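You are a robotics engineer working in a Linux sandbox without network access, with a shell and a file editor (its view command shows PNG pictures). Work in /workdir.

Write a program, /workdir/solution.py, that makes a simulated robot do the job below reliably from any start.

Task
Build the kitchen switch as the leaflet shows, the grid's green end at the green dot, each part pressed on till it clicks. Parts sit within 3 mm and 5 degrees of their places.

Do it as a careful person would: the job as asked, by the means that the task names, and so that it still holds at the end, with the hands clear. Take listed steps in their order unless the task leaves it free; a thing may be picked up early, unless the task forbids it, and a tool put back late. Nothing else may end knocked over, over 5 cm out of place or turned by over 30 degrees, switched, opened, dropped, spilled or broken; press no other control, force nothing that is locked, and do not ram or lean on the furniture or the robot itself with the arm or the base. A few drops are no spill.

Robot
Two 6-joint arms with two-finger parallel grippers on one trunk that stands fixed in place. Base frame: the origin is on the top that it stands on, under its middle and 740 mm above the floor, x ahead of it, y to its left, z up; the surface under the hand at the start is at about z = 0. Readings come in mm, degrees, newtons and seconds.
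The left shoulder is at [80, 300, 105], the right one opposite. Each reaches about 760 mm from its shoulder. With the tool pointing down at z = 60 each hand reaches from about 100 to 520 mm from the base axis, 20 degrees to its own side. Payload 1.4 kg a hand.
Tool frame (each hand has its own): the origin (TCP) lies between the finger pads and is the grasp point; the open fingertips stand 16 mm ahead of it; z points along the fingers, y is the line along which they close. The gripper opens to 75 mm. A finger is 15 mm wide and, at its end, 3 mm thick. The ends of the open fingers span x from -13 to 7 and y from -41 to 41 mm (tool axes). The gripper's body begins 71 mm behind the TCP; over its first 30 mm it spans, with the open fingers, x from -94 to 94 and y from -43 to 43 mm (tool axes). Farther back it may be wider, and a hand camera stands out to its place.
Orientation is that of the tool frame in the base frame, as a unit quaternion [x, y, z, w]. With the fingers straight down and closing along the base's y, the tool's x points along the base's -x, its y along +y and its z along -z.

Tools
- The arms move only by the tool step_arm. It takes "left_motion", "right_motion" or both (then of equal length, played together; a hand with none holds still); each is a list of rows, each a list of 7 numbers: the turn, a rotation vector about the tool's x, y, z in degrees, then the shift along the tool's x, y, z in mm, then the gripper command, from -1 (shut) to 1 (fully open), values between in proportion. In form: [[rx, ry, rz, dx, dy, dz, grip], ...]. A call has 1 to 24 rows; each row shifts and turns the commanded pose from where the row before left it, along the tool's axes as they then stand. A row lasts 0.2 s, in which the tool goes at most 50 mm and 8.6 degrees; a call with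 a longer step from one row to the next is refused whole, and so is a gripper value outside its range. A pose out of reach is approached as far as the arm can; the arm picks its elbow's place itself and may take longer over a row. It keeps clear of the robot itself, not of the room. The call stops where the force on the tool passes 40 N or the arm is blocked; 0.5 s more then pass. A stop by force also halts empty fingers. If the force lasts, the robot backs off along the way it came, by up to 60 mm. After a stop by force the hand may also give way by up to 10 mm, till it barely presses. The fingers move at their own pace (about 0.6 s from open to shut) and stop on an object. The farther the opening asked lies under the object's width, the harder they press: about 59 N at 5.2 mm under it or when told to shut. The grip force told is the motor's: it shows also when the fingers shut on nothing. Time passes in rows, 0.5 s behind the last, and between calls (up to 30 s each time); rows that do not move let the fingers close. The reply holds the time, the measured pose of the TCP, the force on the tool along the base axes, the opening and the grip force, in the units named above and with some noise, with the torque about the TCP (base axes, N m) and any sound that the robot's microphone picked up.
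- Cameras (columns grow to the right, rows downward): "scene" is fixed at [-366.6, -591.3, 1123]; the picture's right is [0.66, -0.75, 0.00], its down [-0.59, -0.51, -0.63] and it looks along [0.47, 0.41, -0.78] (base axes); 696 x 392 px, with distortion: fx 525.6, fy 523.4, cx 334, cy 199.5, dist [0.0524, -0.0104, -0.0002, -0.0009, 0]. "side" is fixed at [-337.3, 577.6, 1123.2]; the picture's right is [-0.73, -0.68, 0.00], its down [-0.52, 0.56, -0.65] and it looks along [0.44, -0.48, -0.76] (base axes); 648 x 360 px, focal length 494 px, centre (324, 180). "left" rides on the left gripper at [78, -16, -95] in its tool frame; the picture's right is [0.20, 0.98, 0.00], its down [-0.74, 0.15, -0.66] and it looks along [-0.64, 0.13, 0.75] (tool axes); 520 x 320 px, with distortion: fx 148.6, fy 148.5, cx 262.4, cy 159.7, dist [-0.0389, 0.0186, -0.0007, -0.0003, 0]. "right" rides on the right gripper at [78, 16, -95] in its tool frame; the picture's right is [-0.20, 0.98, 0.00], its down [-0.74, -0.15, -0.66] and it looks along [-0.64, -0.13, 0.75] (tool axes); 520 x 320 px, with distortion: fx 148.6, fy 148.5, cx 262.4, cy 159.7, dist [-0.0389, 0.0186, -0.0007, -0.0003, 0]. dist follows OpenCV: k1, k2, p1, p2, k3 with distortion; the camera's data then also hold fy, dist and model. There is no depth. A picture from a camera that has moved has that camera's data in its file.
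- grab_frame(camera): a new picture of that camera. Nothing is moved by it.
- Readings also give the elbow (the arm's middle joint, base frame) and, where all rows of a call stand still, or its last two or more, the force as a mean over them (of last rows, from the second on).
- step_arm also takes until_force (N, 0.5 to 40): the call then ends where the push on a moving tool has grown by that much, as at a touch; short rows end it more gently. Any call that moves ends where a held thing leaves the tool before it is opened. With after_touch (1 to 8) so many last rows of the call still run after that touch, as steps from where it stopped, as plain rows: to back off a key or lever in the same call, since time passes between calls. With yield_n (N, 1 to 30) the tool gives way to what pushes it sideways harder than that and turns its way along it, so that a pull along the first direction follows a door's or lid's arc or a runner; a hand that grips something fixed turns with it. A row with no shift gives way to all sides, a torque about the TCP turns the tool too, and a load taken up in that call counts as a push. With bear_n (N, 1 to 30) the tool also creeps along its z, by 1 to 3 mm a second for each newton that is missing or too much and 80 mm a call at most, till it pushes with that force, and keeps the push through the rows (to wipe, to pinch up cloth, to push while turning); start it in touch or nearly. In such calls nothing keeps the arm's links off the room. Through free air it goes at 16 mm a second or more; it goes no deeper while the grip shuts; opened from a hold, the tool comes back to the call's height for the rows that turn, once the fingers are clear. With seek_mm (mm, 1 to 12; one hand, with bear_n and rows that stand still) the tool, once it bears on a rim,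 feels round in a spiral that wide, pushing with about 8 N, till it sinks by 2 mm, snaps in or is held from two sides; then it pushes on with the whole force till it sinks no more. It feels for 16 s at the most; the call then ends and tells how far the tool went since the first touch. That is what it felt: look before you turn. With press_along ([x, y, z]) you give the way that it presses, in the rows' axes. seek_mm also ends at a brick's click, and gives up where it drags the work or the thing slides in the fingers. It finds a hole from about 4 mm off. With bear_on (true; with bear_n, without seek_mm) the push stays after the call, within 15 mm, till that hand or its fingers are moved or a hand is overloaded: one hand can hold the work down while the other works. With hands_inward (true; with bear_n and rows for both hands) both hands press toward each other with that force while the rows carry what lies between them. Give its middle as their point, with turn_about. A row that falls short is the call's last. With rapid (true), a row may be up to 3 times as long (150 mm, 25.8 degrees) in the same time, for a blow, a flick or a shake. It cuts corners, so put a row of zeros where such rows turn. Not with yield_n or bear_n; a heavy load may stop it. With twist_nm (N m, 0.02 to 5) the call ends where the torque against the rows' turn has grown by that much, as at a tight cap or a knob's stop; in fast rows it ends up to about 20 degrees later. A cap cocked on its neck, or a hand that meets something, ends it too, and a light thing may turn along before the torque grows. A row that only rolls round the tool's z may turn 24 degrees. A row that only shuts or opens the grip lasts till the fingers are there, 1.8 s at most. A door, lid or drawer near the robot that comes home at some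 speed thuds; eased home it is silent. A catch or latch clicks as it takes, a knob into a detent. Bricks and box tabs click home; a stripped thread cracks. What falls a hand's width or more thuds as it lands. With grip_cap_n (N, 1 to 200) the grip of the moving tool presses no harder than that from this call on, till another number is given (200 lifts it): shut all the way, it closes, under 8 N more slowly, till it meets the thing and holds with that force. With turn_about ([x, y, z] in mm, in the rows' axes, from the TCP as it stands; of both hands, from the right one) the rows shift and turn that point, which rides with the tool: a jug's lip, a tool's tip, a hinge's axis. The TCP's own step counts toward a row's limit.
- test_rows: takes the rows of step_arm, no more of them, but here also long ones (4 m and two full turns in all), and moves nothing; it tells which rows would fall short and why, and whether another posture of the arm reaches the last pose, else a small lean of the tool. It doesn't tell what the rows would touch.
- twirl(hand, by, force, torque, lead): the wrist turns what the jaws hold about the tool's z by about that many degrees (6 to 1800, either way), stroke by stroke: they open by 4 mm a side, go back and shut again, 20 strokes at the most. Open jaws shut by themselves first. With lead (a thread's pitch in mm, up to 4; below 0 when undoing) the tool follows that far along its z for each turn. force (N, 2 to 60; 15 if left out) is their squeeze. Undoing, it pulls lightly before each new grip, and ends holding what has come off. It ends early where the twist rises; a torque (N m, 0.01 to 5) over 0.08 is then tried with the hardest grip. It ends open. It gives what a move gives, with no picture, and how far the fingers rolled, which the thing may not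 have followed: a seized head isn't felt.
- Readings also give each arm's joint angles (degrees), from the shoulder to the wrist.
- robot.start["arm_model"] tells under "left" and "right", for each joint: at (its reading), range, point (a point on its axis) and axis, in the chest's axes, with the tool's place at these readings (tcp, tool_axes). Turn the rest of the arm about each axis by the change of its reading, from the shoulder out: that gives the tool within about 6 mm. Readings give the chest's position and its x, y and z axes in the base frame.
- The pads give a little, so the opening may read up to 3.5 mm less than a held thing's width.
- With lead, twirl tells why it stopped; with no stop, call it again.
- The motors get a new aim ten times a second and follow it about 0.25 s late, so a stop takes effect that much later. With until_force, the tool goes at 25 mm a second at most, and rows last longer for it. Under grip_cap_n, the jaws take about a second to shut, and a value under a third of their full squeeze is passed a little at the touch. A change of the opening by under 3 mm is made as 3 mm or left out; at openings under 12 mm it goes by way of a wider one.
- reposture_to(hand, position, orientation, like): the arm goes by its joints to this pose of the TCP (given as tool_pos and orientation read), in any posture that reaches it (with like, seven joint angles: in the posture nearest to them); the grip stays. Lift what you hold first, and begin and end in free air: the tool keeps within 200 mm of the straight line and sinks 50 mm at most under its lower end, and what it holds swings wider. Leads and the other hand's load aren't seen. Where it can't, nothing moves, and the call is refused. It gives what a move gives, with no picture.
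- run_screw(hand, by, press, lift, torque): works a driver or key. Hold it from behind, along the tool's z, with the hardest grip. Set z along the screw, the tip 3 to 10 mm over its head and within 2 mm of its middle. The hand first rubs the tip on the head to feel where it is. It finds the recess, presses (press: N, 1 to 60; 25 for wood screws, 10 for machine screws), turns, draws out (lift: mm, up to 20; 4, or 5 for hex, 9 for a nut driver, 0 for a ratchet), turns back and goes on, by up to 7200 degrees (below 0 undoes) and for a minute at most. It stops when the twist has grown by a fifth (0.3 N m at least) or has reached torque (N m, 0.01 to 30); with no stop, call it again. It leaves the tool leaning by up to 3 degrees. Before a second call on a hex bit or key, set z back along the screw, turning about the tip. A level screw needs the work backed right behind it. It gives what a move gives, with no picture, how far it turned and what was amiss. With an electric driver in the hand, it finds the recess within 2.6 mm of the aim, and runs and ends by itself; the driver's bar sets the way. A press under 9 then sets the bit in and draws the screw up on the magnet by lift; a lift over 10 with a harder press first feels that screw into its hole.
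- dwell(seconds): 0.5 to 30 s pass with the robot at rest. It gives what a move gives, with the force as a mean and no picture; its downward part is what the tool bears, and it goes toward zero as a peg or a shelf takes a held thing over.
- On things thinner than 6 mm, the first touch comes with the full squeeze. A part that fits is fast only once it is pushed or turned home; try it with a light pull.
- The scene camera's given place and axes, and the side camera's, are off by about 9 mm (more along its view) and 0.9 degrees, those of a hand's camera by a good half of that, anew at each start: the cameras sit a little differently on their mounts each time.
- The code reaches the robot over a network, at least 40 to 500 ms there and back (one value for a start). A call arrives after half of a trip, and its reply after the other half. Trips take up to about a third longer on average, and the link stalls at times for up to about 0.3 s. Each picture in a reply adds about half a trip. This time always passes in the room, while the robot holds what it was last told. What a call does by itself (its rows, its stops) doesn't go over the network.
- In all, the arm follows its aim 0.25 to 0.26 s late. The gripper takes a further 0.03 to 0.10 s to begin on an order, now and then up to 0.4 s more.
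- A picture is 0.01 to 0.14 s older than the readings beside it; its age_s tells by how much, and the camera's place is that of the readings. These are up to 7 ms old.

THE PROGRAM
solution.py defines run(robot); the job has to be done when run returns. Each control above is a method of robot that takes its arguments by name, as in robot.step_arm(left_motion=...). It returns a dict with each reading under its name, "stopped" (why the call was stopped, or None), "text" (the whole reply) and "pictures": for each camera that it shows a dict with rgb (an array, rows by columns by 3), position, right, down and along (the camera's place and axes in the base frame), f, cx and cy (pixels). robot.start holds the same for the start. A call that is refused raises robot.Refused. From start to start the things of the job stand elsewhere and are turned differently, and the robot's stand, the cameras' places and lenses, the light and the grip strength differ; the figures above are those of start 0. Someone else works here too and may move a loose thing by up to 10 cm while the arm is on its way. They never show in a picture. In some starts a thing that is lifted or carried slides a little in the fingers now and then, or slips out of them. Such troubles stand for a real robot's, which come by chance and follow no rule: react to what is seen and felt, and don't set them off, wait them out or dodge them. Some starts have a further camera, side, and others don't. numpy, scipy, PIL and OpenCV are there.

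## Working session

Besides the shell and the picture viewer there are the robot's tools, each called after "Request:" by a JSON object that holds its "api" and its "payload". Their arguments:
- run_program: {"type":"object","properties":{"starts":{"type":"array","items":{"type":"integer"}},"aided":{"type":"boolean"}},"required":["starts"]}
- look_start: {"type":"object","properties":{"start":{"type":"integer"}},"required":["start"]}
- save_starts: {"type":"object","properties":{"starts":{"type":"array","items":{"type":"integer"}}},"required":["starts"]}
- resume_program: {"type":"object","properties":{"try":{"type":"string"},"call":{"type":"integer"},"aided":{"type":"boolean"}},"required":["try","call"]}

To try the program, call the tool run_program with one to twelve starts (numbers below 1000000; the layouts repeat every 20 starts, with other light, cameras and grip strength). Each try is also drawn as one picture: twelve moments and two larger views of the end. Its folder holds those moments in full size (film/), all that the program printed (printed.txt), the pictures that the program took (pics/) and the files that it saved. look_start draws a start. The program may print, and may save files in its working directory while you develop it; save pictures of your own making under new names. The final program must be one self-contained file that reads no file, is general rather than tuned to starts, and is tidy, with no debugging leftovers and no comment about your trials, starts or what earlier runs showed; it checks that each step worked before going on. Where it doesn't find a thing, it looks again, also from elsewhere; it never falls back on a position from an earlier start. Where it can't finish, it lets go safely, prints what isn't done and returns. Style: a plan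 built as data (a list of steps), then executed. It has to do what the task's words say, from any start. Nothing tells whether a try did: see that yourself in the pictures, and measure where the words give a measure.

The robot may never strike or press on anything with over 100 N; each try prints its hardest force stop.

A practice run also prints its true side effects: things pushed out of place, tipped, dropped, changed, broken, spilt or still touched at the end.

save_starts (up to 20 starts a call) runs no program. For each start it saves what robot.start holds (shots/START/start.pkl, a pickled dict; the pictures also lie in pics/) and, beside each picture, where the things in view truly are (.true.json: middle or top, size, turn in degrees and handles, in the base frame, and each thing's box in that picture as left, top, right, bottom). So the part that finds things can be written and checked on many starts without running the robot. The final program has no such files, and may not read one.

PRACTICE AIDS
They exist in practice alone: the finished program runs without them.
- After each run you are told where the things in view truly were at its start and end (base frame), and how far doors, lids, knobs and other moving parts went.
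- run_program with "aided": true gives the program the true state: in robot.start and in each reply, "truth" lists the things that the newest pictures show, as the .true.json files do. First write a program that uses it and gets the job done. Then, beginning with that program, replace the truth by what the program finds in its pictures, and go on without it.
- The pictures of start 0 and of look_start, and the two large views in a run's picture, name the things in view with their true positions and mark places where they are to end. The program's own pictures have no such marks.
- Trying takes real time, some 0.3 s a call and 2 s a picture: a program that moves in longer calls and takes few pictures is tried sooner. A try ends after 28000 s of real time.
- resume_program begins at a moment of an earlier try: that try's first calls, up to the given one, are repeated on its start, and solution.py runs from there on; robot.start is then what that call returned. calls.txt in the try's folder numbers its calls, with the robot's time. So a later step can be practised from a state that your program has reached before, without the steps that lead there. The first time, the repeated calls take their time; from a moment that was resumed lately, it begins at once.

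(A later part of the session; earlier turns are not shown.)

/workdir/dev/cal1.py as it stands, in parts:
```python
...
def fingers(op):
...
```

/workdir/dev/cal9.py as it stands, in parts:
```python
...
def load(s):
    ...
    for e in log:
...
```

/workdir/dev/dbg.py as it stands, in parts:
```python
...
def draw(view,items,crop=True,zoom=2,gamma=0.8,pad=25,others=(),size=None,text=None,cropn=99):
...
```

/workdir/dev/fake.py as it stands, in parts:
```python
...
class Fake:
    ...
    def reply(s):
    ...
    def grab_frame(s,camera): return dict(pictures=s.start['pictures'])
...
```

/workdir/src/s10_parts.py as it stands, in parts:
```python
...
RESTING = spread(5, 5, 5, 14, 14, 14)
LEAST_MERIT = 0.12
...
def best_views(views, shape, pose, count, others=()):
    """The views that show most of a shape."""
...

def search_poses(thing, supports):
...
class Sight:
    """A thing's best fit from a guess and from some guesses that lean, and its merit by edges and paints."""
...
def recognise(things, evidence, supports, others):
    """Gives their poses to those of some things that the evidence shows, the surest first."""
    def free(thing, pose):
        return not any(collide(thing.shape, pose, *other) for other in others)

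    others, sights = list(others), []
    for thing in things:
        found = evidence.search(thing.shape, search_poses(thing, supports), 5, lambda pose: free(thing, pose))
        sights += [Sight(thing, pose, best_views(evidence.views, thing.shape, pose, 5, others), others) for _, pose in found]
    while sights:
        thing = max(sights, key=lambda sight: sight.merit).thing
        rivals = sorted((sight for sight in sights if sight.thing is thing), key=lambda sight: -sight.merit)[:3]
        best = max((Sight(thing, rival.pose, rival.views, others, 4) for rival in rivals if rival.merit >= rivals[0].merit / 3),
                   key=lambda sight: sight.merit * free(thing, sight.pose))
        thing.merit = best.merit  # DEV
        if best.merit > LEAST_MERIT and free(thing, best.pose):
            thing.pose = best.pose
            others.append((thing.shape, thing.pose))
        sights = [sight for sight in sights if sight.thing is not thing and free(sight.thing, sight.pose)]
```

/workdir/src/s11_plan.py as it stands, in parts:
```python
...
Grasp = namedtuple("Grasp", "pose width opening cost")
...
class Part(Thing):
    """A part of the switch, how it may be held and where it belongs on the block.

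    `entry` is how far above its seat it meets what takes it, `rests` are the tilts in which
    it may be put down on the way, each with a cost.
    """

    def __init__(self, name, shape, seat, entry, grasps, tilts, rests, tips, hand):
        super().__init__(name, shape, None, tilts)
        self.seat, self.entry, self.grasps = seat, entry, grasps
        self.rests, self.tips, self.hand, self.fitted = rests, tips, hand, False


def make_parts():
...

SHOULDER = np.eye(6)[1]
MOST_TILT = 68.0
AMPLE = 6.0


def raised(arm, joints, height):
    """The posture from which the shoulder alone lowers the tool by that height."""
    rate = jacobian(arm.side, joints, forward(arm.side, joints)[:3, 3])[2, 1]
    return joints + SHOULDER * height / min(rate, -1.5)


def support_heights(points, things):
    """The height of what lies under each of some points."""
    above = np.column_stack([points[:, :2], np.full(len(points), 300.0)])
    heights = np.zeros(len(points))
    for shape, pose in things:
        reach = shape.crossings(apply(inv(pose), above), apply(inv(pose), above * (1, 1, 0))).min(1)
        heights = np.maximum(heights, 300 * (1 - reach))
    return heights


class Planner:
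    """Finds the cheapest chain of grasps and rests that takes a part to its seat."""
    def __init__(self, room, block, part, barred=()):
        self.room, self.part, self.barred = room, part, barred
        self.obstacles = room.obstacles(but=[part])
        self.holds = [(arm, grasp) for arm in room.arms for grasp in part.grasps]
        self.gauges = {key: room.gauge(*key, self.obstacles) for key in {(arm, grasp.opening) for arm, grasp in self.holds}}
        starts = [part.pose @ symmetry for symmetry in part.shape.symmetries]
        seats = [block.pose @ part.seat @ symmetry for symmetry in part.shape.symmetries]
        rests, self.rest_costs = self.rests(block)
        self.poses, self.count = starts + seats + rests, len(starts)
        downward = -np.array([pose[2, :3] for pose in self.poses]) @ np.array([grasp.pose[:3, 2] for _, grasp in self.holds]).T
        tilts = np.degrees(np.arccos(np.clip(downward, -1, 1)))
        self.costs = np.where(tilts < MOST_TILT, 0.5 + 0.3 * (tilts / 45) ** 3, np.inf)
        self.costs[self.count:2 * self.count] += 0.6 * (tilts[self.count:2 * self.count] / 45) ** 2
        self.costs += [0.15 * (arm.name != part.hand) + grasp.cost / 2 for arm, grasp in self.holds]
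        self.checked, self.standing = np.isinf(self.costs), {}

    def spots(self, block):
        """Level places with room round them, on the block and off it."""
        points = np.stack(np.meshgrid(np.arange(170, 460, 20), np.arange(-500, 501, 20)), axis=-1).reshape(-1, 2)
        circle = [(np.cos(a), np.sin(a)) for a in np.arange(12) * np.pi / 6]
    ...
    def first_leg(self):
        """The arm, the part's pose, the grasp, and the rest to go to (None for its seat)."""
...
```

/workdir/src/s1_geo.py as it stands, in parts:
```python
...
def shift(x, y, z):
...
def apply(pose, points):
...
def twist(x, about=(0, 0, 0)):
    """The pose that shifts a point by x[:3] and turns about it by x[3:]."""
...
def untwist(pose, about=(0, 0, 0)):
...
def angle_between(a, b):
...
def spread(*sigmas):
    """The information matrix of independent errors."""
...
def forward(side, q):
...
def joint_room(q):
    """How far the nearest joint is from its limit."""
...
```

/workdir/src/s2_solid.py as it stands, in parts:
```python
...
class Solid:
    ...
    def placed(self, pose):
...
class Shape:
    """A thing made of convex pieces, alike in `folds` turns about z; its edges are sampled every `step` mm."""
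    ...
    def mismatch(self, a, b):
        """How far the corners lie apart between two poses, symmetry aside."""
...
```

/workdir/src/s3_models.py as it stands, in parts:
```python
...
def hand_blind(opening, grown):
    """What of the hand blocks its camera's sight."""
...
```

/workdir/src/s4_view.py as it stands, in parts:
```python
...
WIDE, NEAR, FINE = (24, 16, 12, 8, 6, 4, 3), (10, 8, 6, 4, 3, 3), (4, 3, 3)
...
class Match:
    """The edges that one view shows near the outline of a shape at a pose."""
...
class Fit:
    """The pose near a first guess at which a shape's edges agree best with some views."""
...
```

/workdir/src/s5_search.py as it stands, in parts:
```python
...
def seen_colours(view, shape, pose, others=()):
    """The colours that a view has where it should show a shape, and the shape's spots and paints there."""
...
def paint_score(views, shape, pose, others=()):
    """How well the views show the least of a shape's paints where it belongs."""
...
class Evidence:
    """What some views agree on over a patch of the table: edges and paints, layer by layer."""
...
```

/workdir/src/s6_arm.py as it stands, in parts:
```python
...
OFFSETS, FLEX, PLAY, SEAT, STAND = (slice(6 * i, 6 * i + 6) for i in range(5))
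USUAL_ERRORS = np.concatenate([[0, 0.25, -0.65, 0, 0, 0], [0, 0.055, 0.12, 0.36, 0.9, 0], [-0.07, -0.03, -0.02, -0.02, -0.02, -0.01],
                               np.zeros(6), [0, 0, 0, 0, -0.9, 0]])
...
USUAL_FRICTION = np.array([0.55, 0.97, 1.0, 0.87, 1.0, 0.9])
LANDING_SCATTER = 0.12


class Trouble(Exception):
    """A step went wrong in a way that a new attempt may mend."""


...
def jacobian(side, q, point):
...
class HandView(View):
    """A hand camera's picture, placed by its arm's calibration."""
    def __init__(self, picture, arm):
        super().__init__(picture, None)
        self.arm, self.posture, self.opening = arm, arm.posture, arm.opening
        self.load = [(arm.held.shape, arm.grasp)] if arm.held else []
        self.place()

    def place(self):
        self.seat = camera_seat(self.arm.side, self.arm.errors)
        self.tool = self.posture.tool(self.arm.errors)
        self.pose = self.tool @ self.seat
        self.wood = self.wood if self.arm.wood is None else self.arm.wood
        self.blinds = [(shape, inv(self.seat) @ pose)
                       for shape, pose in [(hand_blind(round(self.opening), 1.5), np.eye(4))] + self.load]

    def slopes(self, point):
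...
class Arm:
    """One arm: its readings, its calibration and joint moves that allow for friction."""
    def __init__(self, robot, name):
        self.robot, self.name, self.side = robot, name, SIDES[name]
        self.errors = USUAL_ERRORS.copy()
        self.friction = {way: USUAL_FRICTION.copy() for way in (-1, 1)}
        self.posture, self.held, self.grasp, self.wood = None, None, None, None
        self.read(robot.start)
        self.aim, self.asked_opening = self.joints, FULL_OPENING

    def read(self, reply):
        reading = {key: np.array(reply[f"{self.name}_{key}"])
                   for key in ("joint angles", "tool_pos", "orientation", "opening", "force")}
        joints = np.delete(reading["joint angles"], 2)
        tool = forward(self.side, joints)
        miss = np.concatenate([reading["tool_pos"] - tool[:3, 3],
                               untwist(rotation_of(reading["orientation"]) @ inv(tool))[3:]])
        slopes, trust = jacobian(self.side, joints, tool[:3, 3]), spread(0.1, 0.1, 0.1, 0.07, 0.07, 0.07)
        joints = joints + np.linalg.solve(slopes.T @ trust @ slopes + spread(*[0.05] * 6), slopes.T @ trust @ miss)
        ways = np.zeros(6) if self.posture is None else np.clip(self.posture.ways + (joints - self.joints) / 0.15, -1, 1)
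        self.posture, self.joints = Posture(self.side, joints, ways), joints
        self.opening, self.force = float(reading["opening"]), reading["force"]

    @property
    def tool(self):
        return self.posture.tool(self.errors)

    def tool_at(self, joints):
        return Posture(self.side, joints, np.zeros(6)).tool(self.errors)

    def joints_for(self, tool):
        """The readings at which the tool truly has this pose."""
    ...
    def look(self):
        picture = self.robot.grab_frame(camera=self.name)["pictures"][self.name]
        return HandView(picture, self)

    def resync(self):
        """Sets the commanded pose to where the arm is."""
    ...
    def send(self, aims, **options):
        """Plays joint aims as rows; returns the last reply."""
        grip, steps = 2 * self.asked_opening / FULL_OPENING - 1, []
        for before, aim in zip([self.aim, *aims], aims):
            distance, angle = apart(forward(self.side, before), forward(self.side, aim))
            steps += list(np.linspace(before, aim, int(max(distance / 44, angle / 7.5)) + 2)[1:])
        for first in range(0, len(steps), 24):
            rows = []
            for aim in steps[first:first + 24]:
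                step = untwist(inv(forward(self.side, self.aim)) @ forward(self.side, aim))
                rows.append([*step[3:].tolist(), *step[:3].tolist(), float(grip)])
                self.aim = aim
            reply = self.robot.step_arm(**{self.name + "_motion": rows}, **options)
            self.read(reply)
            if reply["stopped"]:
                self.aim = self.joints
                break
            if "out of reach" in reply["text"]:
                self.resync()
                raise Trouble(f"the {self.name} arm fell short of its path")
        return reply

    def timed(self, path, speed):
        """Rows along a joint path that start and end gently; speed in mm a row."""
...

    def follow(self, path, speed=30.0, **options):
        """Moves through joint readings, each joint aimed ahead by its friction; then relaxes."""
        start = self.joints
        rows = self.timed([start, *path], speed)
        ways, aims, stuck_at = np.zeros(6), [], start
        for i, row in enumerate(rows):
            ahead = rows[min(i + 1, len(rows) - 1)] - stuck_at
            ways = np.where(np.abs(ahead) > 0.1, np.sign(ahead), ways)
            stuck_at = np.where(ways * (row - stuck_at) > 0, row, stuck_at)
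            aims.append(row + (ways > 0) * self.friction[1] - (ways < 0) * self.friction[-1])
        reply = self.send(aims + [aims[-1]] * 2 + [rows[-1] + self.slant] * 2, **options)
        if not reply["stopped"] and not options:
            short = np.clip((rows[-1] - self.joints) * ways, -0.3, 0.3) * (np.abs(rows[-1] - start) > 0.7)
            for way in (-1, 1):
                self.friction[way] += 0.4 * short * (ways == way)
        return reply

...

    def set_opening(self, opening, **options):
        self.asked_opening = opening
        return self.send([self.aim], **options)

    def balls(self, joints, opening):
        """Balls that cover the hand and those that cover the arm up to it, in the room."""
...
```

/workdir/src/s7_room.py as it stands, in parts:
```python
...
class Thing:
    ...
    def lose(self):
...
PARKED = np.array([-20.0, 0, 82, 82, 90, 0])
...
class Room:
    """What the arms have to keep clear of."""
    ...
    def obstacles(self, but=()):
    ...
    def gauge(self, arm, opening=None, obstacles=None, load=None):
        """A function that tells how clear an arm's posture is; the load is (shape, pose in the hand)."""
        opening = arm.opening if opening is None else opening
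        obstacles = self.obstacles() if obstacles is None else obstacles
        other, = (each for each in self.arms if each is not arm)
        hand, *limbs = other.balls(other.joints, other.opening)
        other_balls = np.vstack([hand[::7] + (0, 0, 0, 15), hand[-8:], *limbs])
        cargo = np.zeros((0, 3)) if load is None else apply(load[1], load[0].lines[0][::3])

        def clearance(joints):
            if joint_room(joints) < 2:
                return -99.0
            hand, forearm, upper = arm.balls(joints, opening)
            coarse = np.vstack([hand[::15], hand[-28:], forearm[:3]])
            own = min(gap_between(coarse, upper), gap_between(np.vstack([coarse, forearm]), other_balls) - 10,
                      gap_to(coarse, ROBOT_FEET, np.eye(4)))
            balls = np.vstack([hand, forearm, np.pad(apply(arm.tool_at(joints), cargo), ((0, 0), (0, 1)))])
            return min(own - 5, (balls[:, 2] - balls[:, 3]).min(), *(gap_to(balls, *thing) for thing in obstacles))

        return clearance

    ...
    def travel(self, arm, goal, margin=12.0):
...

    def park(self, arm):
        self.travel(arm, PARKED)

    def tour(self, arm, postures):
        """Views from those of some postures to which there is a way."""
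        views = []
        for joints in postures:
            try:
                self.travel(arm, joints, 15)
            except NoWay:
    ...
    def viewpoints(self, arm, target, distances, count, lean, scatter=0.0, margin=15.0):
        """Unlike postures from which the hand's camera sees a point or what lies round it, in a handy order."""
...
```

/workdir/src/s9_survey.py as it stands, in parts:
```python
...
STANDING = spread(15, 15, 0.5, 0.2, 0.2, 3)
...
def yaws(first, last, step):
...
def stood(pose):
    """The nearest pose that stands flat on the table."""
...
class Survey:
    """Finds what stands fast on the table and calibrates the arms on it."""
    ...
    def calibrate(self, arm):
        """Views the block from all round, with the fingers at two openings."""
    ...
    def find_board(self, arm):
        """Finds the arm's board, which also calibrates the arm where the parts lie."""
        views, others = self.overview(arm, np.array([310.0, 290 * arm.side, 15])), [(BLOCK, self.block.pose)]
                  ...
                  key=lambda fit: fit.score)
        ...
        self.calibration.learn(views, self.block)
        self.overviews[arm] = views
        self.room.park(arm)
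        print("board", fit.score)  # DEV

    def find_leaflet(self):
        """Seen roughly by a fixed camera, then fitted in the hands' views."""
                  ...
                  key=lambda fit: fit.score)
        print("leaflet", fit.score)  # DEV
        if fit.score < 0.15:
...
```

```bash
cd /workdir
python3 - <<'E'
s=open('src/s6_arm.py').read()
s=s.replace('''LANDING_SCATTER = 0.12
''','''STIFFNESS = np.array([1.4, 1.4, 1.4, 0.175, 0.175, 0.175])
LANDING_SCATTER = 0.14
SHOULDER = np.eye(6)[1]
''')
s=s.replace('''        self.load = [(arm.held.shape, arm.grasp)] if arm.held else []
''','')
s=s.replace('''        self.blinds = [(shape, inv(self.seat) @ pose)
                       for shape, pose in [(hand_blind(round(self.opening), 1.5), np.eye(4))] + self.load]
''','''        self.blinds = [(hand_blind(round(self.opening), 1.5), inv(self.seat))]
''')
s=s.replace('''        self.posture, self.held, self.grasp, self.wood = None, None, None, None
''','''        self.posture, self.held, self.grasp, self.wood, self.clicks = None, None, None, None, 0
''')
s=s.replace('''        self.opening, self.force = float(reading["opening"]), reading["force"]
''','''        self.opening, self.force = float(reading["opening"]), reading["force"]
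        self.listen(reply)

    def listen(self, reply):
        self.clicks += "click" in reply.get("text", "")
        for line in reply.get("text", "").splitlines():  # DEV
            if not line.startswith(("t:", "left_", "right_", "chest", "left joints", "right joints", "camera", "picture")): note("   >>", line[:200])  # DEV
''')
s=s.replace('''            if reply["stopped"]:
                self.aim = self.joints
                break
''','''            if reply["stopped"]:
                self.resync()
                break
''')
s=s.replace('''    def follow(self, path, speed=30.0, **options):
        """Moves through joint readings, each joint aimed ahead by its friction; then relaxes."""''','''    def follow(self, path, speed=30.0, free=True):
        """Moves through joint readings, each joint aimed ahead by its friction; then relaxes."""''')
s=s.replace('''[rows[-1] + self.slant] * 2, **options)
        if not reply["stopped"] and not options:''','''[rows[-1] + self.slant] * 2)
        if free and not reply["stopped"]:''')
s=s.replace('''    def set_opening(self''','''    def raised(self, joints, height):
        """The posture from which the shoulder alone lowers the tool by that height."""
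        rate = jacobian(self.side, joints, forward(self.side, joints)[:3, 3])[2, 1]
        return joints + SHOULDER * height / min(rate, -1.5)

    def lift(self, height):
        return self.follow([self.raised(self.joints, height)], 14, free=False)

    def land(self, goal, points, tolerance):
        """Sets single joints anew till the shoulder alone would bring some points to their goal.

        Joints stick and jump, so each is backed off and landed again. Returns the posture
        that the shoulder has to complete.
        """
        spots = apply(self.tool_at(goal), points)
        slopes = np.vstack([jacobian(self.side, goal + self.errors[OFFSETS], spot)[:3] for spot in spots]) / np.sqrt(len(spots))
        sinking = slopes[2::3].sum(0) / slopes[2::3, 1].sum()
        slopes = slopes - np.outer(slopes[:, 1], sinking)
        groups = [list(group) for count in range(1, 6) for group in itertools.combinations((0, 2, 3, 4, 5), count)]
        for count in range(14):
            miss = slopes @ (self.joints - goal)
            if np.linalg.norm(miss) < tolerance * (1 + count / 20):
                break
            options = []
            for group in groups:
                step = np.zeros(6)
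                step[group] = -np.linalg.lstsq(slopes[:, group], miss, rcond=None)[0]
                scatter = np.linalg.norm(slopes[:, group]) * LANDING_SCATTER
                options.append((np.linalg.norm(miss + slopes @ step) ** 2 + 0.4 * scatter ** 2, step))
            step = min(options, key=lambda option: option[0])[1]
            run_up = np.where(np.abs(step) > 1.2, 0, 1.2) * (step != 0) * np.where(sinking < 0, 1, -1)
            target = self.joints + step
            if run_up.any():
                self.follow([np.where(run_up != 0, target + run_up, self.joints)], free=False)
            self.follow([np.where(step != 0, target, self.joints)], 4)
            LAND.append((self.side, step, run_up, self.joints - target))  # DEV
        note("   land", count, "%.2f" % np.linalg.norm(miss))  # DEV
        return self.joints + SHOULDER * (goal[1] - self.joints[1] - sinking @ ((self.joints - goal) * (1 - SHOULDER)))

    def lower(self, joints):
        """Turns only the shoulder to its angle in a posture; the aim stays ahead."""
        aim = self.aim + SHOULDER * (joints[1] + self.friction[1][1] - self.aim[1])
        return self.send([*self.timed([self.aim, aim], 9), aim, aim])

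    def relax(self):
        return self.send([(self.aim + self.joints) / 2, self.joints + self.slant, self.joints + self.slant])

    def bear(self, base, point, force):
        """Aims each joint beyond a posture by what it takes to push a point down with a force."""
        torques = -force * np.degrees(jacobian(self.side, base + self.errors[OFFSETS], point)[2]) / 1000
        aim = base + self.slant + torques / STIFFNESS + SHOULDER * self.friction[1]
        return self.send([*np.linspace(self.aim, aim, 4)[1:], aim])

    def set_opening(self''')
s=s.replace('''class Trouble(Exception):''','''LAND = []  # DEV
def note(*a): print(*a, file=open("notes.txt", "a"))  # DEV
class Trouble(Exception):''')
s=s.replace('''        picture = self.robot.grab_frame(camera=self.name)["pictures"][self.name]
        return HandView(picture, self)''','''        reply = self.robot.grab_frame(camera=self.name)
        self.listen(reply)
        return HandView(reply["pictures"][self.name], self)''')
open('src/s6_arm.py','w').write(s)

s=open('src/s11_plan.py').read()
a=s.index('SHOULDER = np.eye'); b=s.index('def support_heights')
s=s[:a]+'MOST_TILT = 68.0\n\n\n'+s[b:]
s=s.replace('raised(arm, joints, height)','arm.raised(joints, height)')
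s=s.replace('''        self.holds = [(arm, grasp) for arm in room.arms for grasp in part.grasps]
''','''        self.holds = [(arm, grasp) for arm in room.arms for grasp in part.grasps]
        holders = [arm for arm in room.arms if arm.held is part]
        self.holds += [(arm, Grasp(inv(arm.grasp), arm.opening, part.held_opening, 0)) for arm in holders]
''')
s=s.replace('''        self.checked, self.standing = np.isinf(self.costs), {}
''','''        self.checked, self.standing = np.isinf(self.costs), {}
        if holders:
            self.costs[:self.count], self.checked[:self.count] = np.inf, True
            self.costs[0, -1] = 0
''')
s=s.replace("self.rests, self.tips, self.hand, self.fitted = rests, tips, hand, False","self.rests, self.tips, self.hand = rests, tips, hand\n        self.fitted, self.held_opening = False, None")
open('src/s11_plan.py','w').write(s)

s=open('src/s10_parts.py').read()
s=s.replace('''        found = evidence.search(thing.shape, search_poses(thing, supports), 5, lambda pose: free(thing, pose))
        sights += [Sight(thing, pose, best_views(evidence.views, thing.shape, pose, 5, others), others) for _, pose in found]
''','''        found = evidence.search(thing.shape, search_poses(thing, supports), 5, lambda pose: free(thing, pose))
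        guesses = [pose for _, pose in found]
        if thing.pose is not None:
            guesses.append(thing.pose)
            thing.lose()
        sights += [Sight(thing, pose, best_views(evidence.views, thing.shape, pose, 5, others), others) for pose in guesses]
''')
open('src/s10_parts.py','w').write(s)

s=open('src/s9_survey.py').read()
s=s.replace('''        self.overviews[arm] = views
''','''        arm.wood = np.median(np.vstack([seen_colours(view, shape, board.pose, others)[0] for view in views]), axis=0)
        for view in views:
            view.place()
        self.overviews[arm] = views
''').replace('print("board"','note("board"').replace('print("leaflet"','note("leaflet"')
open('src/s9_survey.py','w').write(s)

s=open('src/s7_room.py').read()
s=s.replace('''    def park(self, arm):
        self.travel(arm, PARKED)
''','''    def park(self, arm):
        if np.abs(arm.joints - PARKED).max() > 3:
            self.travel(arm, PARKED)

    def make_room_for(self, arm):
        for other in self.arms:
            if other is not arm:
                self.park(other)
''')
s=s.replace('''        other, = (each for each in self.arms if each is not arm)
        hand, *limbs = other.balls(other.joints, other.opening)
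''','''        other, = (each for each in self.arms if each is not arm)
        hand, *limbs = other.balls(PARKED, other.opening)
''')
s=s.replace('"""A function that tells how clear an arm\'s posture is; the load is (shape, pose in the hand)."""','"""A function that tells how clear a posture is with the other arm parked; the load is (shape, pose in the hand)."""')
open('src/s7_room.py','w').write(s)
E
cat > src/s12_scout.py <<'E'
from s11_plan import *  # DEV
def shot(*a, **k): pass  # DEV


# -------------------------------------------------------------------------- keeping track

RIGID = spread(0.05, 0.05, 0.05, 0.02, 0.02, 0.02)


class Scout:
    """Keeps track of the block and the parts, which someone may move at any time."""

    def __init__(self, robot, room, parts):
        self.robot, self.room, self.parts = robot, room, parts
        self.survey, self.block = None, None

    def map_room(self):
        """Calibrates both arms and finds all things, from scratch."""
        room = self.room
        room.things, room.unseen = [], True
        for arm in room.arms:
            arm.errors = USUAL_ERRORS.copy()
            arm.resync()
            room.park(arm)
        survey = Survey(self.robot, room)
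        survey.find_block()
        for arm in room.arms:
            survey.calibrate(arm)
            survey.find_board(arm)
        survey.find_leaflet()
        room.things += self.parts
        room.unseen, self.block, self.boards = False, survey.block, survey.boards
        for arm, board in survey.boards.items():
            self.recognise([part for part in self.parts if part.hand == arm.name], survey.overviews[arm], board.middle, 220)

    def blockers(self, *but):
        """What may hide a part; set a little lower, so that nothing hides what stands on it."""
        return [(shape, shift(0, 0, -1.5) @ pose) for shape, pose in self.room.obstacles(but)]

    def arm_for(self, point):
        arm = self.room.arms[int(point[1] < 0)]
        self.room.make_room_for(arm)
        return arm

    def recognise(self, parts, views, middle, reach):
        grid = np.stack(np.meshgrid(*[np.linspace(-reach, reach, 9)] * 2), axis=-1).reshape(-1, 2) + middle[:2]
        heights = support_heights(grid, self.room.obstacles(self.parts))
        supports = [level for level in (0, BOARD_TOP, BLOCK_TOP) if (np.abs(heights - level) < 1).any()]
        evidence = Evidence(views, middle[:2] - reach, middle[:2] + reach, 2)
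        recognise(parts, evidence, supports, self.blockers(*parts, *self.boards.values()))
        for part in parts: note("  recognised", part.name, "%.2f" % getattr(part, "merit", -1), None if part.pose is None else (part.middle, round(angle_between(part.pose[:3, 2], UP))))  # DEV

    def overview(self, middle):
        arm = self.arm_for(middle)
        return self.room.tour(arm, self.room.viewpoints(arm, middle * (1, 1, 0) + 15 * UP, (190, 230), 8, 14, 70))

    def refind(self, thing, views):
        """Fits a thing that stands on the table anew; tells whether it was seen."""
        others = [(shape, pose) for shape, pose in self.blockers(thing) if shape is not LEAFLET]
        fit = Fit(thing.shape, thing.pose, views, STANDING, NEAR, others)
        if fit.score < 0.35:
            evidence = Evidence(views, thing.pose[:2, 3] - 260, thing.pose[:2, 3] + 260, 3)
            attitude = shift(*-thing.pose[:3, 3]) @ thing.pose
            found = evidence.search(thing.shape, [attitude @ yaw for yaw in yaws(-88, 90, 4)], 3)
            fit = max([fit] + [Fit(thing.shape, pose, views, STANDING, WIDE, others) for _, pose in found], key=lambda fit: fit.score)
        note("  refind", thing.name, "%.2f" % fit.score, untwist(inv(thing.pose) @ fit.pose))  # DEV
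        if fit.score > 0.15:
            thing.pose = stood(fit.pose)
        return fit.score > 0.15

    def find_block(self):
        if not self.refind(self.block, self.overview(self.block.middle)):
            raise Trouble("the block is no longer where it was")

    def search(self, part):
        """Looks for a lost part where it was seen last, then all over the table."""
        places = [(x, y, 0) for y in (0, 200, -200, 400, -400) for x in (380, 200)]
        near = self.boards[self.room.arms[part.hand == "right"]].middle if part.last_seen is None else part.last_seen
        for middle in [near] + sorted(np.array(places), key=lambda place: np.linalg.norm(place - near)):
            views = self.overview(middle)
            if np.linalg.norm(self.block.middle - middle) < 200:
                self.refind(self.block, views)
            self.check_round(middle, views)
            if len(views) > 2:
                self.recognise([each for each in self.parts if each.pose is None and not each.fitted], views, middle, 170)
            if part.pose is not None:
                return
        raise Trouble(f"the {part.name} wasn't found")

    def check_round(self, middle, views, but=()):
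        """Forgets the places of those parts near a point that the views should show and don't."""
        gone = []
        for part in self.parts:
            if part.pose is None or part in but or np.linalg.norm(part.middle - middle) > 130 + part.shape.radius:
                continue
            others = self.blockers(part)
            showing = [view for view in views if Match(view, part.shape, part.pose, 3, others).share > 0.6]
            if showing:
                sight = Sight(part, part.pose, best_views(showing, part.shape, part.pose, 4, others), others)
                if sight.merit < 0.6 * LEAST_MERIT:
                    note("  gone", part.name, sight.merit)  # DEV
                    part.lose()
                    gone.append(part)
        return gone

    def inspect(self, part):
        """Finds a part's exact pose from close by, and makes sure of what lies round it."""
        if part.pose is None:
            self.search(part)
        middle, arm = part.middle, self.arm_for(part.middle)
        distances = np.array([105, 135]) + 0.7 * part.shape.radius
        views = self.room.tour(arm, self.room.viewpoints(arm, middle, distances, 5, 28, margin=14))
        if len(views) > 1:
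            self.recognise([part], views, middle, part.shape.radius + 30)
        if part.pose is None:
            raise Trouble(f"the {part.name} is no longer where it was")
        shot("inspect", views[:3], [(part.shape, part.pose)])  # DEV
        gone = self.check_round(middle, views, [part])
        if gone:
            self.recognise(gone, views + self.overview(gone[0].last_seen), gone[0].last_seen, 170)

    def block_in(self, view, others=()):
        """The block's pose as one view has it, which takes up what is left of that arm's errors."""
        trust = spread(3, 3, 0.8, 0.3, 0.3, 1.5)
        fit = Fit(self.block.shape, self.block.pose, [view], trust, NEAR, others, slack=RIGID)
        note("   block %.2f" % fit.score, untwist(inv(self.block.pose) @ fit.pose))  # DEV
        return fit.pose if fit.score > 0.15 else None

    def add_to_block(self, part):
        part.fitted, part.pose = True, None
        solids = self.block.shape.solids + [solid.placed(part.seat) for solid in part.shape.solids]
        self.block.shape = Shape(solids, 2.5)
E
cat > src/s13_fit.py <<'E'
from s12_scout import *  # DEV


# ------------------------------------------------------------------------------- handling

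HOVER = 28.0
GRIPPED = spread(1.5, 0.4, 1.5, 1, 4, 1)
FINGERTIPS = np.array([2.4, 0, 15.5])
PECKS = [(0, 0), (0, 0)] + [(r * np.cos(a), r * np.sin(a)) for r, a in zip(np.linspace(0.5, 2, 16), np.arange(16) * 2.4)]


def footprint(shape, low):
    """The corners of a shape's outline, at a height."""
    x, y, _ = shape.size / 2
    return np.array([(a * x, b * y, low) for a in (-1, 1) for b in (-1, 1)])


class Fitter:
    """Takes parts, carries them, sets them in and presses them home."""

    def __init__(self, room, scout):
        self.room, self.scout, self.barred = room, scout, []

    def plan(self, part):
        planner = Planner(self.room, self.scout.block, part, self.barred)
        leg = planner.first_leg()
        note("  plan %.2f" % planner.best[0], *["%s%+d(z%d o%d)" % (planner.holds[c][0].name[0], angle_between((planner.poses[r] @ planner.holds[c][1].pose)[:3, 2], -UP) * np.sign((planner.poses[r] @ planner.holds[c][1].pose)[2, 0] + 1e-4), apply(planner.poses[r], part.shape.corners)[:, 2].min() + .5, planner.holds[c][1].opening) for r, c in planner.best[1]])  # DEV
        return leg

    def hover(self, arm, tool, height):
        goal = arm.joints_for(tool)
        if joint_room(goal) < 1:
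            raise Trouble(f"the {arm.name} arm can't reach that far")
        self.room.make_room_for(arm)
        self.room.travel(arm, arm.raised(goal, height))

    def spot(self, part, view):
        """Corrects a lying part's pose by one view."""
        others = self.scout.blockers(part)
        fit = Fit(part.shape, part.pose, [view], spread(1, 1, 1, 1.5, 1.5, 1.5), NEAR[1:], others, slack=RIGID)
        colour = paint_score([view], part.shape, fit.pose, others)
        note("   spot %.2f %.2f %.2f" % (fit.score, colour, fit.matches[0].share), untwist(inv(part.pose) @ fit.pose, part.shape.middle))  # DEV
        shot("spot", [view], [(part.shape, fit.pose)])  # DEV
        if fit.score < 0.08 or part.shape.mismatch(part.pose, fit.pose) > 7:
            raise Trouble(f"the {part.name} isn't seen where it should be")
        part.pose = fit.pose

    def take(self, part):
        self.scout.inspect(part)
        arm, part.pose, grasp, _, _ = self.plan(part)
        self.barred.append((arm, part.pose @ grasp.pose))
        arm.set_opening(grasp.opening)
        self.hover(arm, part.pose @ grasp.pose, 45)
        self.spot(part, arm.look())
        pads = np.array([FINGERTIPS + (0, y, z) for y in (-25, 25) for z in (0, -20)])
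        for attempt in range(3):
            arm.lower(arm.land(arm.joints_for(part.pose @ grasp.pose), pads, 1.0))
            arm.relax()
            self.spot(part, arm.look())
            miss = apply(inv(part.pose) @ arm.tool, FINGERTIPS) - apply(grasp.pose, FINGERTIPS)
            note("   miss", miss)  # DEV
            if (np.abs(miss) < np.array([2.2, 3.5, 1.6]) * (1 + attempt / 3)).all():
                break
            arm.lift(45)
        else:
            raise Trouble(f"the fingers didn't get round the {part.name}")
        held = inv(arm.tool) @ part.pose
        arm.set_opening(0)
        note("   opening", arm.opening, grasp.width)  # DEV
        if not -4.5 < arm.opening - grasp.width < 1.5:
            arm.set_opening(grasp.opening)
            arm.lift(45)
            raise Trouble(f"the {part.name} wasn't caught well")
        x = untwist(inv(grasp.pose @ held))
        arm.held, arm.grasp, part.held_opening = part, inv(twist(x * (1, 0, 1, 0, 1, 0)) @ grasp.pose), grasp.opening
        arm.lift(45)
        self.check_grasp(arm, arm.look())
        self.barred.pop()

    def check_grasp(self, arm, view):
        """Measures how the part sits in the fingers."""
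        part = arm.held
        guess = view.tool @ arm.grasp
        fit = Fit(part.shape, guess, [view], GRIPPED, NEAR[1:], slack=RIGID)
        note("   grasp %.2f %.2f" % (fit.score, fit.matches[0].share), untwist(inv(guess) @ fit.pose, part.shape.middle), arm.opening)  # DEV
        shot("grasp", [view], [(part.shape, fit.pose)])  # DEV
        arm.grasp, part.pose = inv(view.tool) @ fit.pose, fit.pose

    def let_go(self, arm):
        part = arm.held
        arm.relax()
        part.pose, arm.held = arm.tool @ arm.grasp, None
        arm.set_opening(part.held_opening)
        arm.lift(45)

    def carry(self, arm):
        leg = self.plan(arm.held)
        if leg.final:
            self.set_in(arm, inv(self.scout.block.pose) @ leg.stop)
        else:
            self.put_down(arm, leg.stop)

    def put_down(self, arm, rest):
        part = arm.held
        self.hover(arm, rest @ inv(arm.grasp), 35)
        self.check_grasp(arm, arm.look())
        goal = arm.land(arm.joints_for(rest @ inv(arm.grasp)), apply(arm.grasp, footprint(part.shape, 0)), 2.0)
        arm.lower(arm.raised(goal, -4))
        note("   put down", untwist(inv(rest) @ arm.tool @ arm.grasp, part.shape.middle), (arm.tool @ arm.grasp)[2, 3] - rest[2, 3])  # DEV
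        self.let_go(arm)

    def set_in(self, arm, seat):
        part, block = arm.held, self.scout.block
        mouth = shift(0, 0, part.entry) @ seat
        self.hover(arm, block.pose @ mouth @ inv(arm.grasp), HOVER)
        for x, y in PECKS:
            view = arm.look()
            self.check_grasp(arm, view)
            seen = self.scout.block_in(view, [(part.shape, part.pose)])
            if seen is None:
                self.scout.find_block()
                raise Trouble("the block has moved")
            shot("hover", [view], [(part.shape, part.pose), (block.shape, seen)])  # DEV
            goal = arm.joints_for(seen @ shift(x, y, 0) @ mouth @ inv(arm.grasp))
            goal = arm.land(goal, apply(arm.grasp, footprint(part.shape, part.shape.corners[:, 2].min())), 0.45)
            arm.lower(arm.raised(goal, -8))
            off = untwist(inv(seen @ seat) @ arm.tool @ arm.grasp)
            note("   peck %.1f %.1f" % (x, y), off, "lead", arm.aim - arm.joints)  # DEV
            view = arm.look(); g = arm.grasp; self.check_grasp(arm, view); b = self.scout.block_in(view, [(part.shape, part.pose)]); arm.grasp = g  # DEV
            if b is not None: note("   SEEN", untwist(inv(b @ seat) @ part.pose)); shot("peck", [view], [(part.shape, part.pose), (block.shape, b)])  # DEV
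            if off[2] < part.entry - 3:
                break
            arm.lift(HOVER * 0.6)
        else:
            raise Trouble(f"the {part.name} doesn't go in")
        clicks = arm.clicks
        line = [arm.joints_for(seen @ shift(0, 0, height) @ seat @ inv(arm.grasp)) for height in np.linspace(off[2], 0, 5)[1:]]
        arm.follow(line, 5, free=False)
        note("   slid", untwist(inv(seen @ seat) @ arm.tool @ arm.grasp), "lead", arm.aim - arm.joints)  # DEV
        upright = angle_between(arm.tool[:3, 2], -UP) < 22
        self.push(arm, apply(seen @ seat, (0, 0, 5)), 30 if upright else 5, clicks)
        self.let_go(arm)
        if arm.clicks == clicks:
            self.press(part)
        else:
            self.confirm(part, arm)

    def push(self, arm, point, most, clicks):
        """Pushes harder and harder till there is a new click."""
        base = arm.joints
        for force in np.arange(4, most + 1, 4):
            if arm.clicks > clicks or arm.bear(base, point, force)["stopped"]:
                break
            note("    push", force, arm.tool[:3, 3], arm.force, arm.joints - base)  # DEV
        arm.relax()

    def press(self, part):
        """Presses a part that stands in its place home with the fingertips."""
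        block, (opening, top) = self.scout.block, part.tips
        local = [part.seat @ shift(0, 0, top) @ yaw @ DOWNWARD @ shift(*-FINGERTIPS) for yaw in yaws(0, 360, 180)]
        arm, tool = max(itertools.product(self.room.arms, local),
                        key=lambda pair: min(joint_room(pair[0].joints_for(block.pose @ pair[1])), 15) + (pair[0].name == part.hand))
        arm.set_opening(opening)
        self.hover(arm, block.pose @ tool, HOVER + part.entry / 2)
        seen = self.scout.block_in(arm.look(), [(part.shape, part.pose)])
        if seen is None:
            self.scout.find_block()
            raise Trouble("the block has moved")
        clicks = arm.clicks
        goal = arm.land(arm.joints_for(seen @ shift(0, 0, 2) @ tool), FINGERTIPS + np.array([(0, -15, 0), (0, 15, 0)]), 0.9)
        arm.lower(arm.raised(goal, -4))
        note("   touch", untwist(inv(seen @ tool) @ arm.tool, FINGERTIPS), "lead", arm.aim - arm.joints)  # DEV
        self.push(arm, apply(arm.tool, FINGERTIPS), 44, clicks)
        note("   pressed", untwist(inv(seen @ tool) @ arm.tool, FINGERTIPS))  # DEV
        arm.lift(45)
        self.confirm(part, arm)

    def confirm(self, part, arm):
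        block = self.scout.block
        arm.set_opening(FULL_OPENING)
        views = self.room.tour(arm, self.room.viewpoints(arm, apply(block.pose @ part.seat, (0, 0, 8)), (130, 160), 4, 30))
        pose = block.pose @ part.seat
        frame = Fit(block.shape, block.pose, views, STANDING, NEAR, [(part.shape, pose)]).pose
        fit = Fit(part.shape, frame @ part.seat, views, RESTING, NEAR, [(block.shape, frame @ shift(0, 0, -0.3))])
        note("  CONFIRM", part.name, "%.2f" % fit.score, untwist(inv(frame @ part.seat) @ fit.pose), "block", untwist(inv(block.pose) @ frame), "clicks", arm.clicks)  # DEV
        shot("confirm", views[:2], [(part.shape, fit.pose)])  # DEV
        block.pose = stood(frame)
        self.scout.add_to_block(part)

    def fit(self, part):
        """Brings a part to its seat, by way of as many rests as it takes."""
        for _ in range(12):
            holders = [arm for arm in self.room.arms if arm.held is part]
            if holders:
                self.carry(*holders)
            else:
                self.take(part)
            if part.fitted:
                return
        raise Trouble(f"the {part.name} didn't get to its place")
E
cat > src/s14_job.py <<'E'
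from s13_fit import *  # DEV


# -------------------------------------------------------------------------------- the job

Step = namedtuple("Step", "action subject attempts")
PLAN = [Step("survey", None, 4),
        Step("fit", "grid", 8),
        Step("fit", "dimmer", 8),
        Step("fit", "black switch", 8),
        Step("fit", "red switch", 8),
        Step("fit", "fuse module", 8),
        Step("fit", "cover", 8),
        Step("fit", "fuse carrier", 8),
        Step("fit", "knob", 8)]


class Job:
    """Carries out the steps of the plan."""

    def __init__(self, robot):
        self.room = Room([Arm(robot, name) for name in SIDES])
        self.parts = {part.name: part for part in make_parts()}
        self.scout = Scout(robot, self.room, list(self.parts.values()))
        self.fitter = Fitter(self.room, self.scout)

    def survey(self, _):
        self.scout.map_room()

    def fit(self, name):
        self.fitter.fit(self.parts[name])

    def attempt(self, step):
        """Tells whether the step worked in one of its attempts."""
        for _ in range(step.attempts):
            note("STEP", step.action, step.subject)  # DEV
            try:
                getattr(self, step.action)(step.subject)
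                return True
            except Trouble as trouble:
                print(trouble)
                note("TROUBLE", trouble)  # DEV
        return False

    def clear_hands(self):
        for arm in self.room.arms:
            self.room.park(arm)


def run(robot):
    job = Job(robot)
    for number, step in enumerate(PLAN):
        if not job.attempt(step):
            print("Not done:", ", ".join(f"{step.action} {step.subject or ''}".strip() for step in PLAN[number:]))
            break
    job.clear_hands()
E
cat > dev/live.py <<'E'
"""DEV harness: logs, overlays, checkpoints."""
import os; os.environ['OMP_NUM_THREADS']=os.environ['OPENBLAS_NUM_THREADS']='1'
import sys,pickle,time,traceback;sys.path[:0]=['/workdir/src','/workdir/dev']
import s14_job,s13_fit,s12_scout,s6_arm
from s14_job import *
from dbg import draw
cv2.setNumThreads(1)
class Link:
    def __init__(s,robot): s.robot=robot; s.start=robot.start; s.Refused=robot.Refused; s.n=0; s.truth={}
    def __getstate__(s): return dict(n=s.n,truth=s.truth)
    def __setstate__(s,d): s.__dict__.update(d)
    def __getattr__(s,name):
        if name.startswith('__'): raise AttributeError(name)
        def call(**k):
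            s.n+=1; r=getattr(s.robot,name)(**k); s.truth.update({t['name']:t for t in r.get('truth',[])}); return r
        return call
LINK=[None]
def shot(tag,views,items):
    os.makedirs('shots',exist_ok=True); n=LINK[0].n
    for i,v in enumerate(views):
        try: cv2.imwrite(f'shots/{n:04d}_{tag}{i}.jpg',draw(v,items,size=400,pad=30,text=f'{n} {tag}',gamma=.75,cropn=1))
        except Exception as e: pass
    if tag in SAVE: pickle.dump(([dict(jpg=cv2.imencode('.png',v.image)[1],focal=v.focal,centre=v.centre,pose=v.pose,tool=v.tool,seat=v.seat,opening=v.opening,wood=v.wood) for v in views],[p for _,p in items]),open(f'shots/{n:04d}_{tag}.pkl','wb'))
SAVE=()
for m in (s12_scout,s13_fit): m.shot=shot
_note=s6_arm.note
def note(*a): _note('%4d'%LINK[0].n,*a)
for m in list(sys.modules.values()):
    if getattr(m,'note',None) is _note: m.note=note
def go(robot,resume=None,upto=99):
    first=0
    if resume:
        job,link,first=pickle.load(open(resume,'rb')); link.robot=robot; link.start=robot.start; link.Refused=robot.Refused
        fresh={p.name:p for p in make_parts()}
        for n,p in job.parts.items(): p.__dict__.update({k:v for k,v in fresh[n].__dict__.items() if k not in('pose','fitted','last_seen')})
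    else: link=Link(robot); job=Job(link)
    LINK[0]=link
    try:
        for i,step in list(enumerate(PLAN))[first:upto]:
            if i: pickle.dump((job,link,i),open(f'state_{i}_{link.n}.pkl','wb'))
            if not job.attempt(step): print('FAILED',step); break
        job.clear_hands()
    except Exception: traceback.print_exc(limit=-3,file=sys.stdout)
    pickle.dump(s6_arm.LAND,open('land.pkl','wb')); print('cpu %.0f calls %d'%(time.process_time(),link.n))
E
cat > solution.py <<'E'
import sys;sys.path[:0]=['/workdir/dev']
import live
def run(robot): live.go(robot,upto=3)
E
python3 -c "
import sys;sys.path[:0]=['dev']
import live"
```

```text
(no output)
```

Request:
{"api": "run_program", "payload": {"starts": [1,4], "aided": true}}

```text
start 1: the program ran to its end; ended at 953 s after 366 calls; force stops 1, the hardest at 42 N; side effects: none; picture: runs/012_start1/film.png
truly, at the start (base frame, mm): switch mounting block middle [244.0, -83.0, 23.0], turned 154.0 degrees; switch grid middle [388.0, 257.0, 16.0], turned 71.0 degrees; dimmer module middle [227.0, -416.0, 21.0], turned -19.0 degrees; black switch module middle [433.0, -424.0, 20.0], turned -98.0 degrees; red switch module middle [425.0, -290.0, 20.0], turned 41.0 degrees; fuse module middle [327.0, -432.0, 20.0], turned -123.0 degrees; switch cover plate middle [221.0, 241.0, 16.0], turned 44.0 degrees; fuse carrier middle [276.0, -352.0, 16.0], turned 166.0 degrees; dimmer knob middle [222.0, -314.0, 17.0], turned 29.0 degrees; switch module board middle [331.0, -337.0, 13.0], turned -90.0 degrees; switch frame board middle [292.0, 212.0, 9.0], turned -84.0 degrees; switch leaflet middle [561.0, 8.0, 133.0], turned -88.0 degrees
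truly, at the end (base frame, mm): switch mounting block middle [244.0, -82.0, 23.0], turned 154.0 degrees; switch grid middle [244.0, -82.0, 47.0], turned 154.0 degrees; dimmer module middle [277.0, -98.0, 53.0], turned 154.0 degrees; black switch module middle [433.0, -424.0, 20.0], turned -98.0 degrees; red switch module middle [425.0, -290.0, 20.0], turned 41.0 degrees; fuse module middle [327.0, -432.0, 20.0], turned -122.0 degrees; switch cover plate middle [221.0, 241.0, 16.0], turned 44.0 degrees; fuse carrier middle [276.0, -352.0, 16.0], turned 166.0 degrees; dimmer knob middle [222.0, -314.0, 17.0], turned 29.0 degrees; switch module board middle [331.0, -337.0, 13.0], turned -90.0 degrees; switch frame board middle [292.0, 212.0, 9.0], turned -84.0 degrees
the fingers didn't get round the grid
cpu 86 calls 366

start 4: the program ran to its end; ended at 928 s after 361 calls; force stops 1, the hardest at 42 N; side effects: none; picture: runs/012_start4/film.png
truly, at the start (base frame, mm): switch mounting block middle [230.0, 36.0, 23.0], turned 5.0 degrees; switch grid middle [394.0, 260.0, 14.0], turned -96.0 degrees; dimmer module middle [236.0, -208.0, 21.0], turned 144.0 degrees; black switch module middle [425.0, -105.0, 20.0], turned 150.0 degrees; red switch module middle [373.0, -278.0, 17.0], turned -78.0 degrees; fuse module middle [263.0, -112.0, 20.0], turned 0.0 degrees; switch cover plate middle [270.0, 403.0, 16.0], turned 121.0 degrees; fuse carrier middle [393.0, -165.0, 16.0], turned 77.0 degrees; dimmer knob middle [439.0, -204.0, 17.0], turned 83.0 degrees; switch frame board middle [340.0, 356.0, 9.0], turned -88.0 degrees; switch module board middle [335.0, -168.0, 13.0], turned -86.0 degrees; switch leaflet middle [586.0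, 52.0, 133.0], turned -93.0 degrees
truly, at the end (base frame, mm): switch mounting block middle [300.0, 52.0, 23.0], turned 9.0 degrees; switch grid middle [300.0, 52.0, 47.0], turned 9.0 degrees; dimmer module middle [264.0, 46.0, 53.0], turned -171.0 degrees; black switch module middle [425.0, -105.0, 20.0], turned 150.0 degrees; red switch module middle [373.0, -278.0, 17.0], turned -78.0 degrees; fuse module middle [263.0, -112.0, 20.0], turned 0.0 degrees; switch cover plate middle [270.0, 403.0, 16.0], turned 121.0 degrees; fuse carrier middle [393.0, -165.0, 16.0], turned 77.0 degrees; dimmer knob middle [439.0, -204.0, 17.0], turned 83.0 degrees; switch frame board middle [340.0, 356.0, 9.0], turned -88.0 degrees; switch module board middle [335.0, -169.0, 13.0], turned -86.0 degrees; switch leaflet middle [586.0, 52.0, 133.0], turned -93.0 degrees
the left arm's views of the block don't agree
cpu 85 calls 361
```

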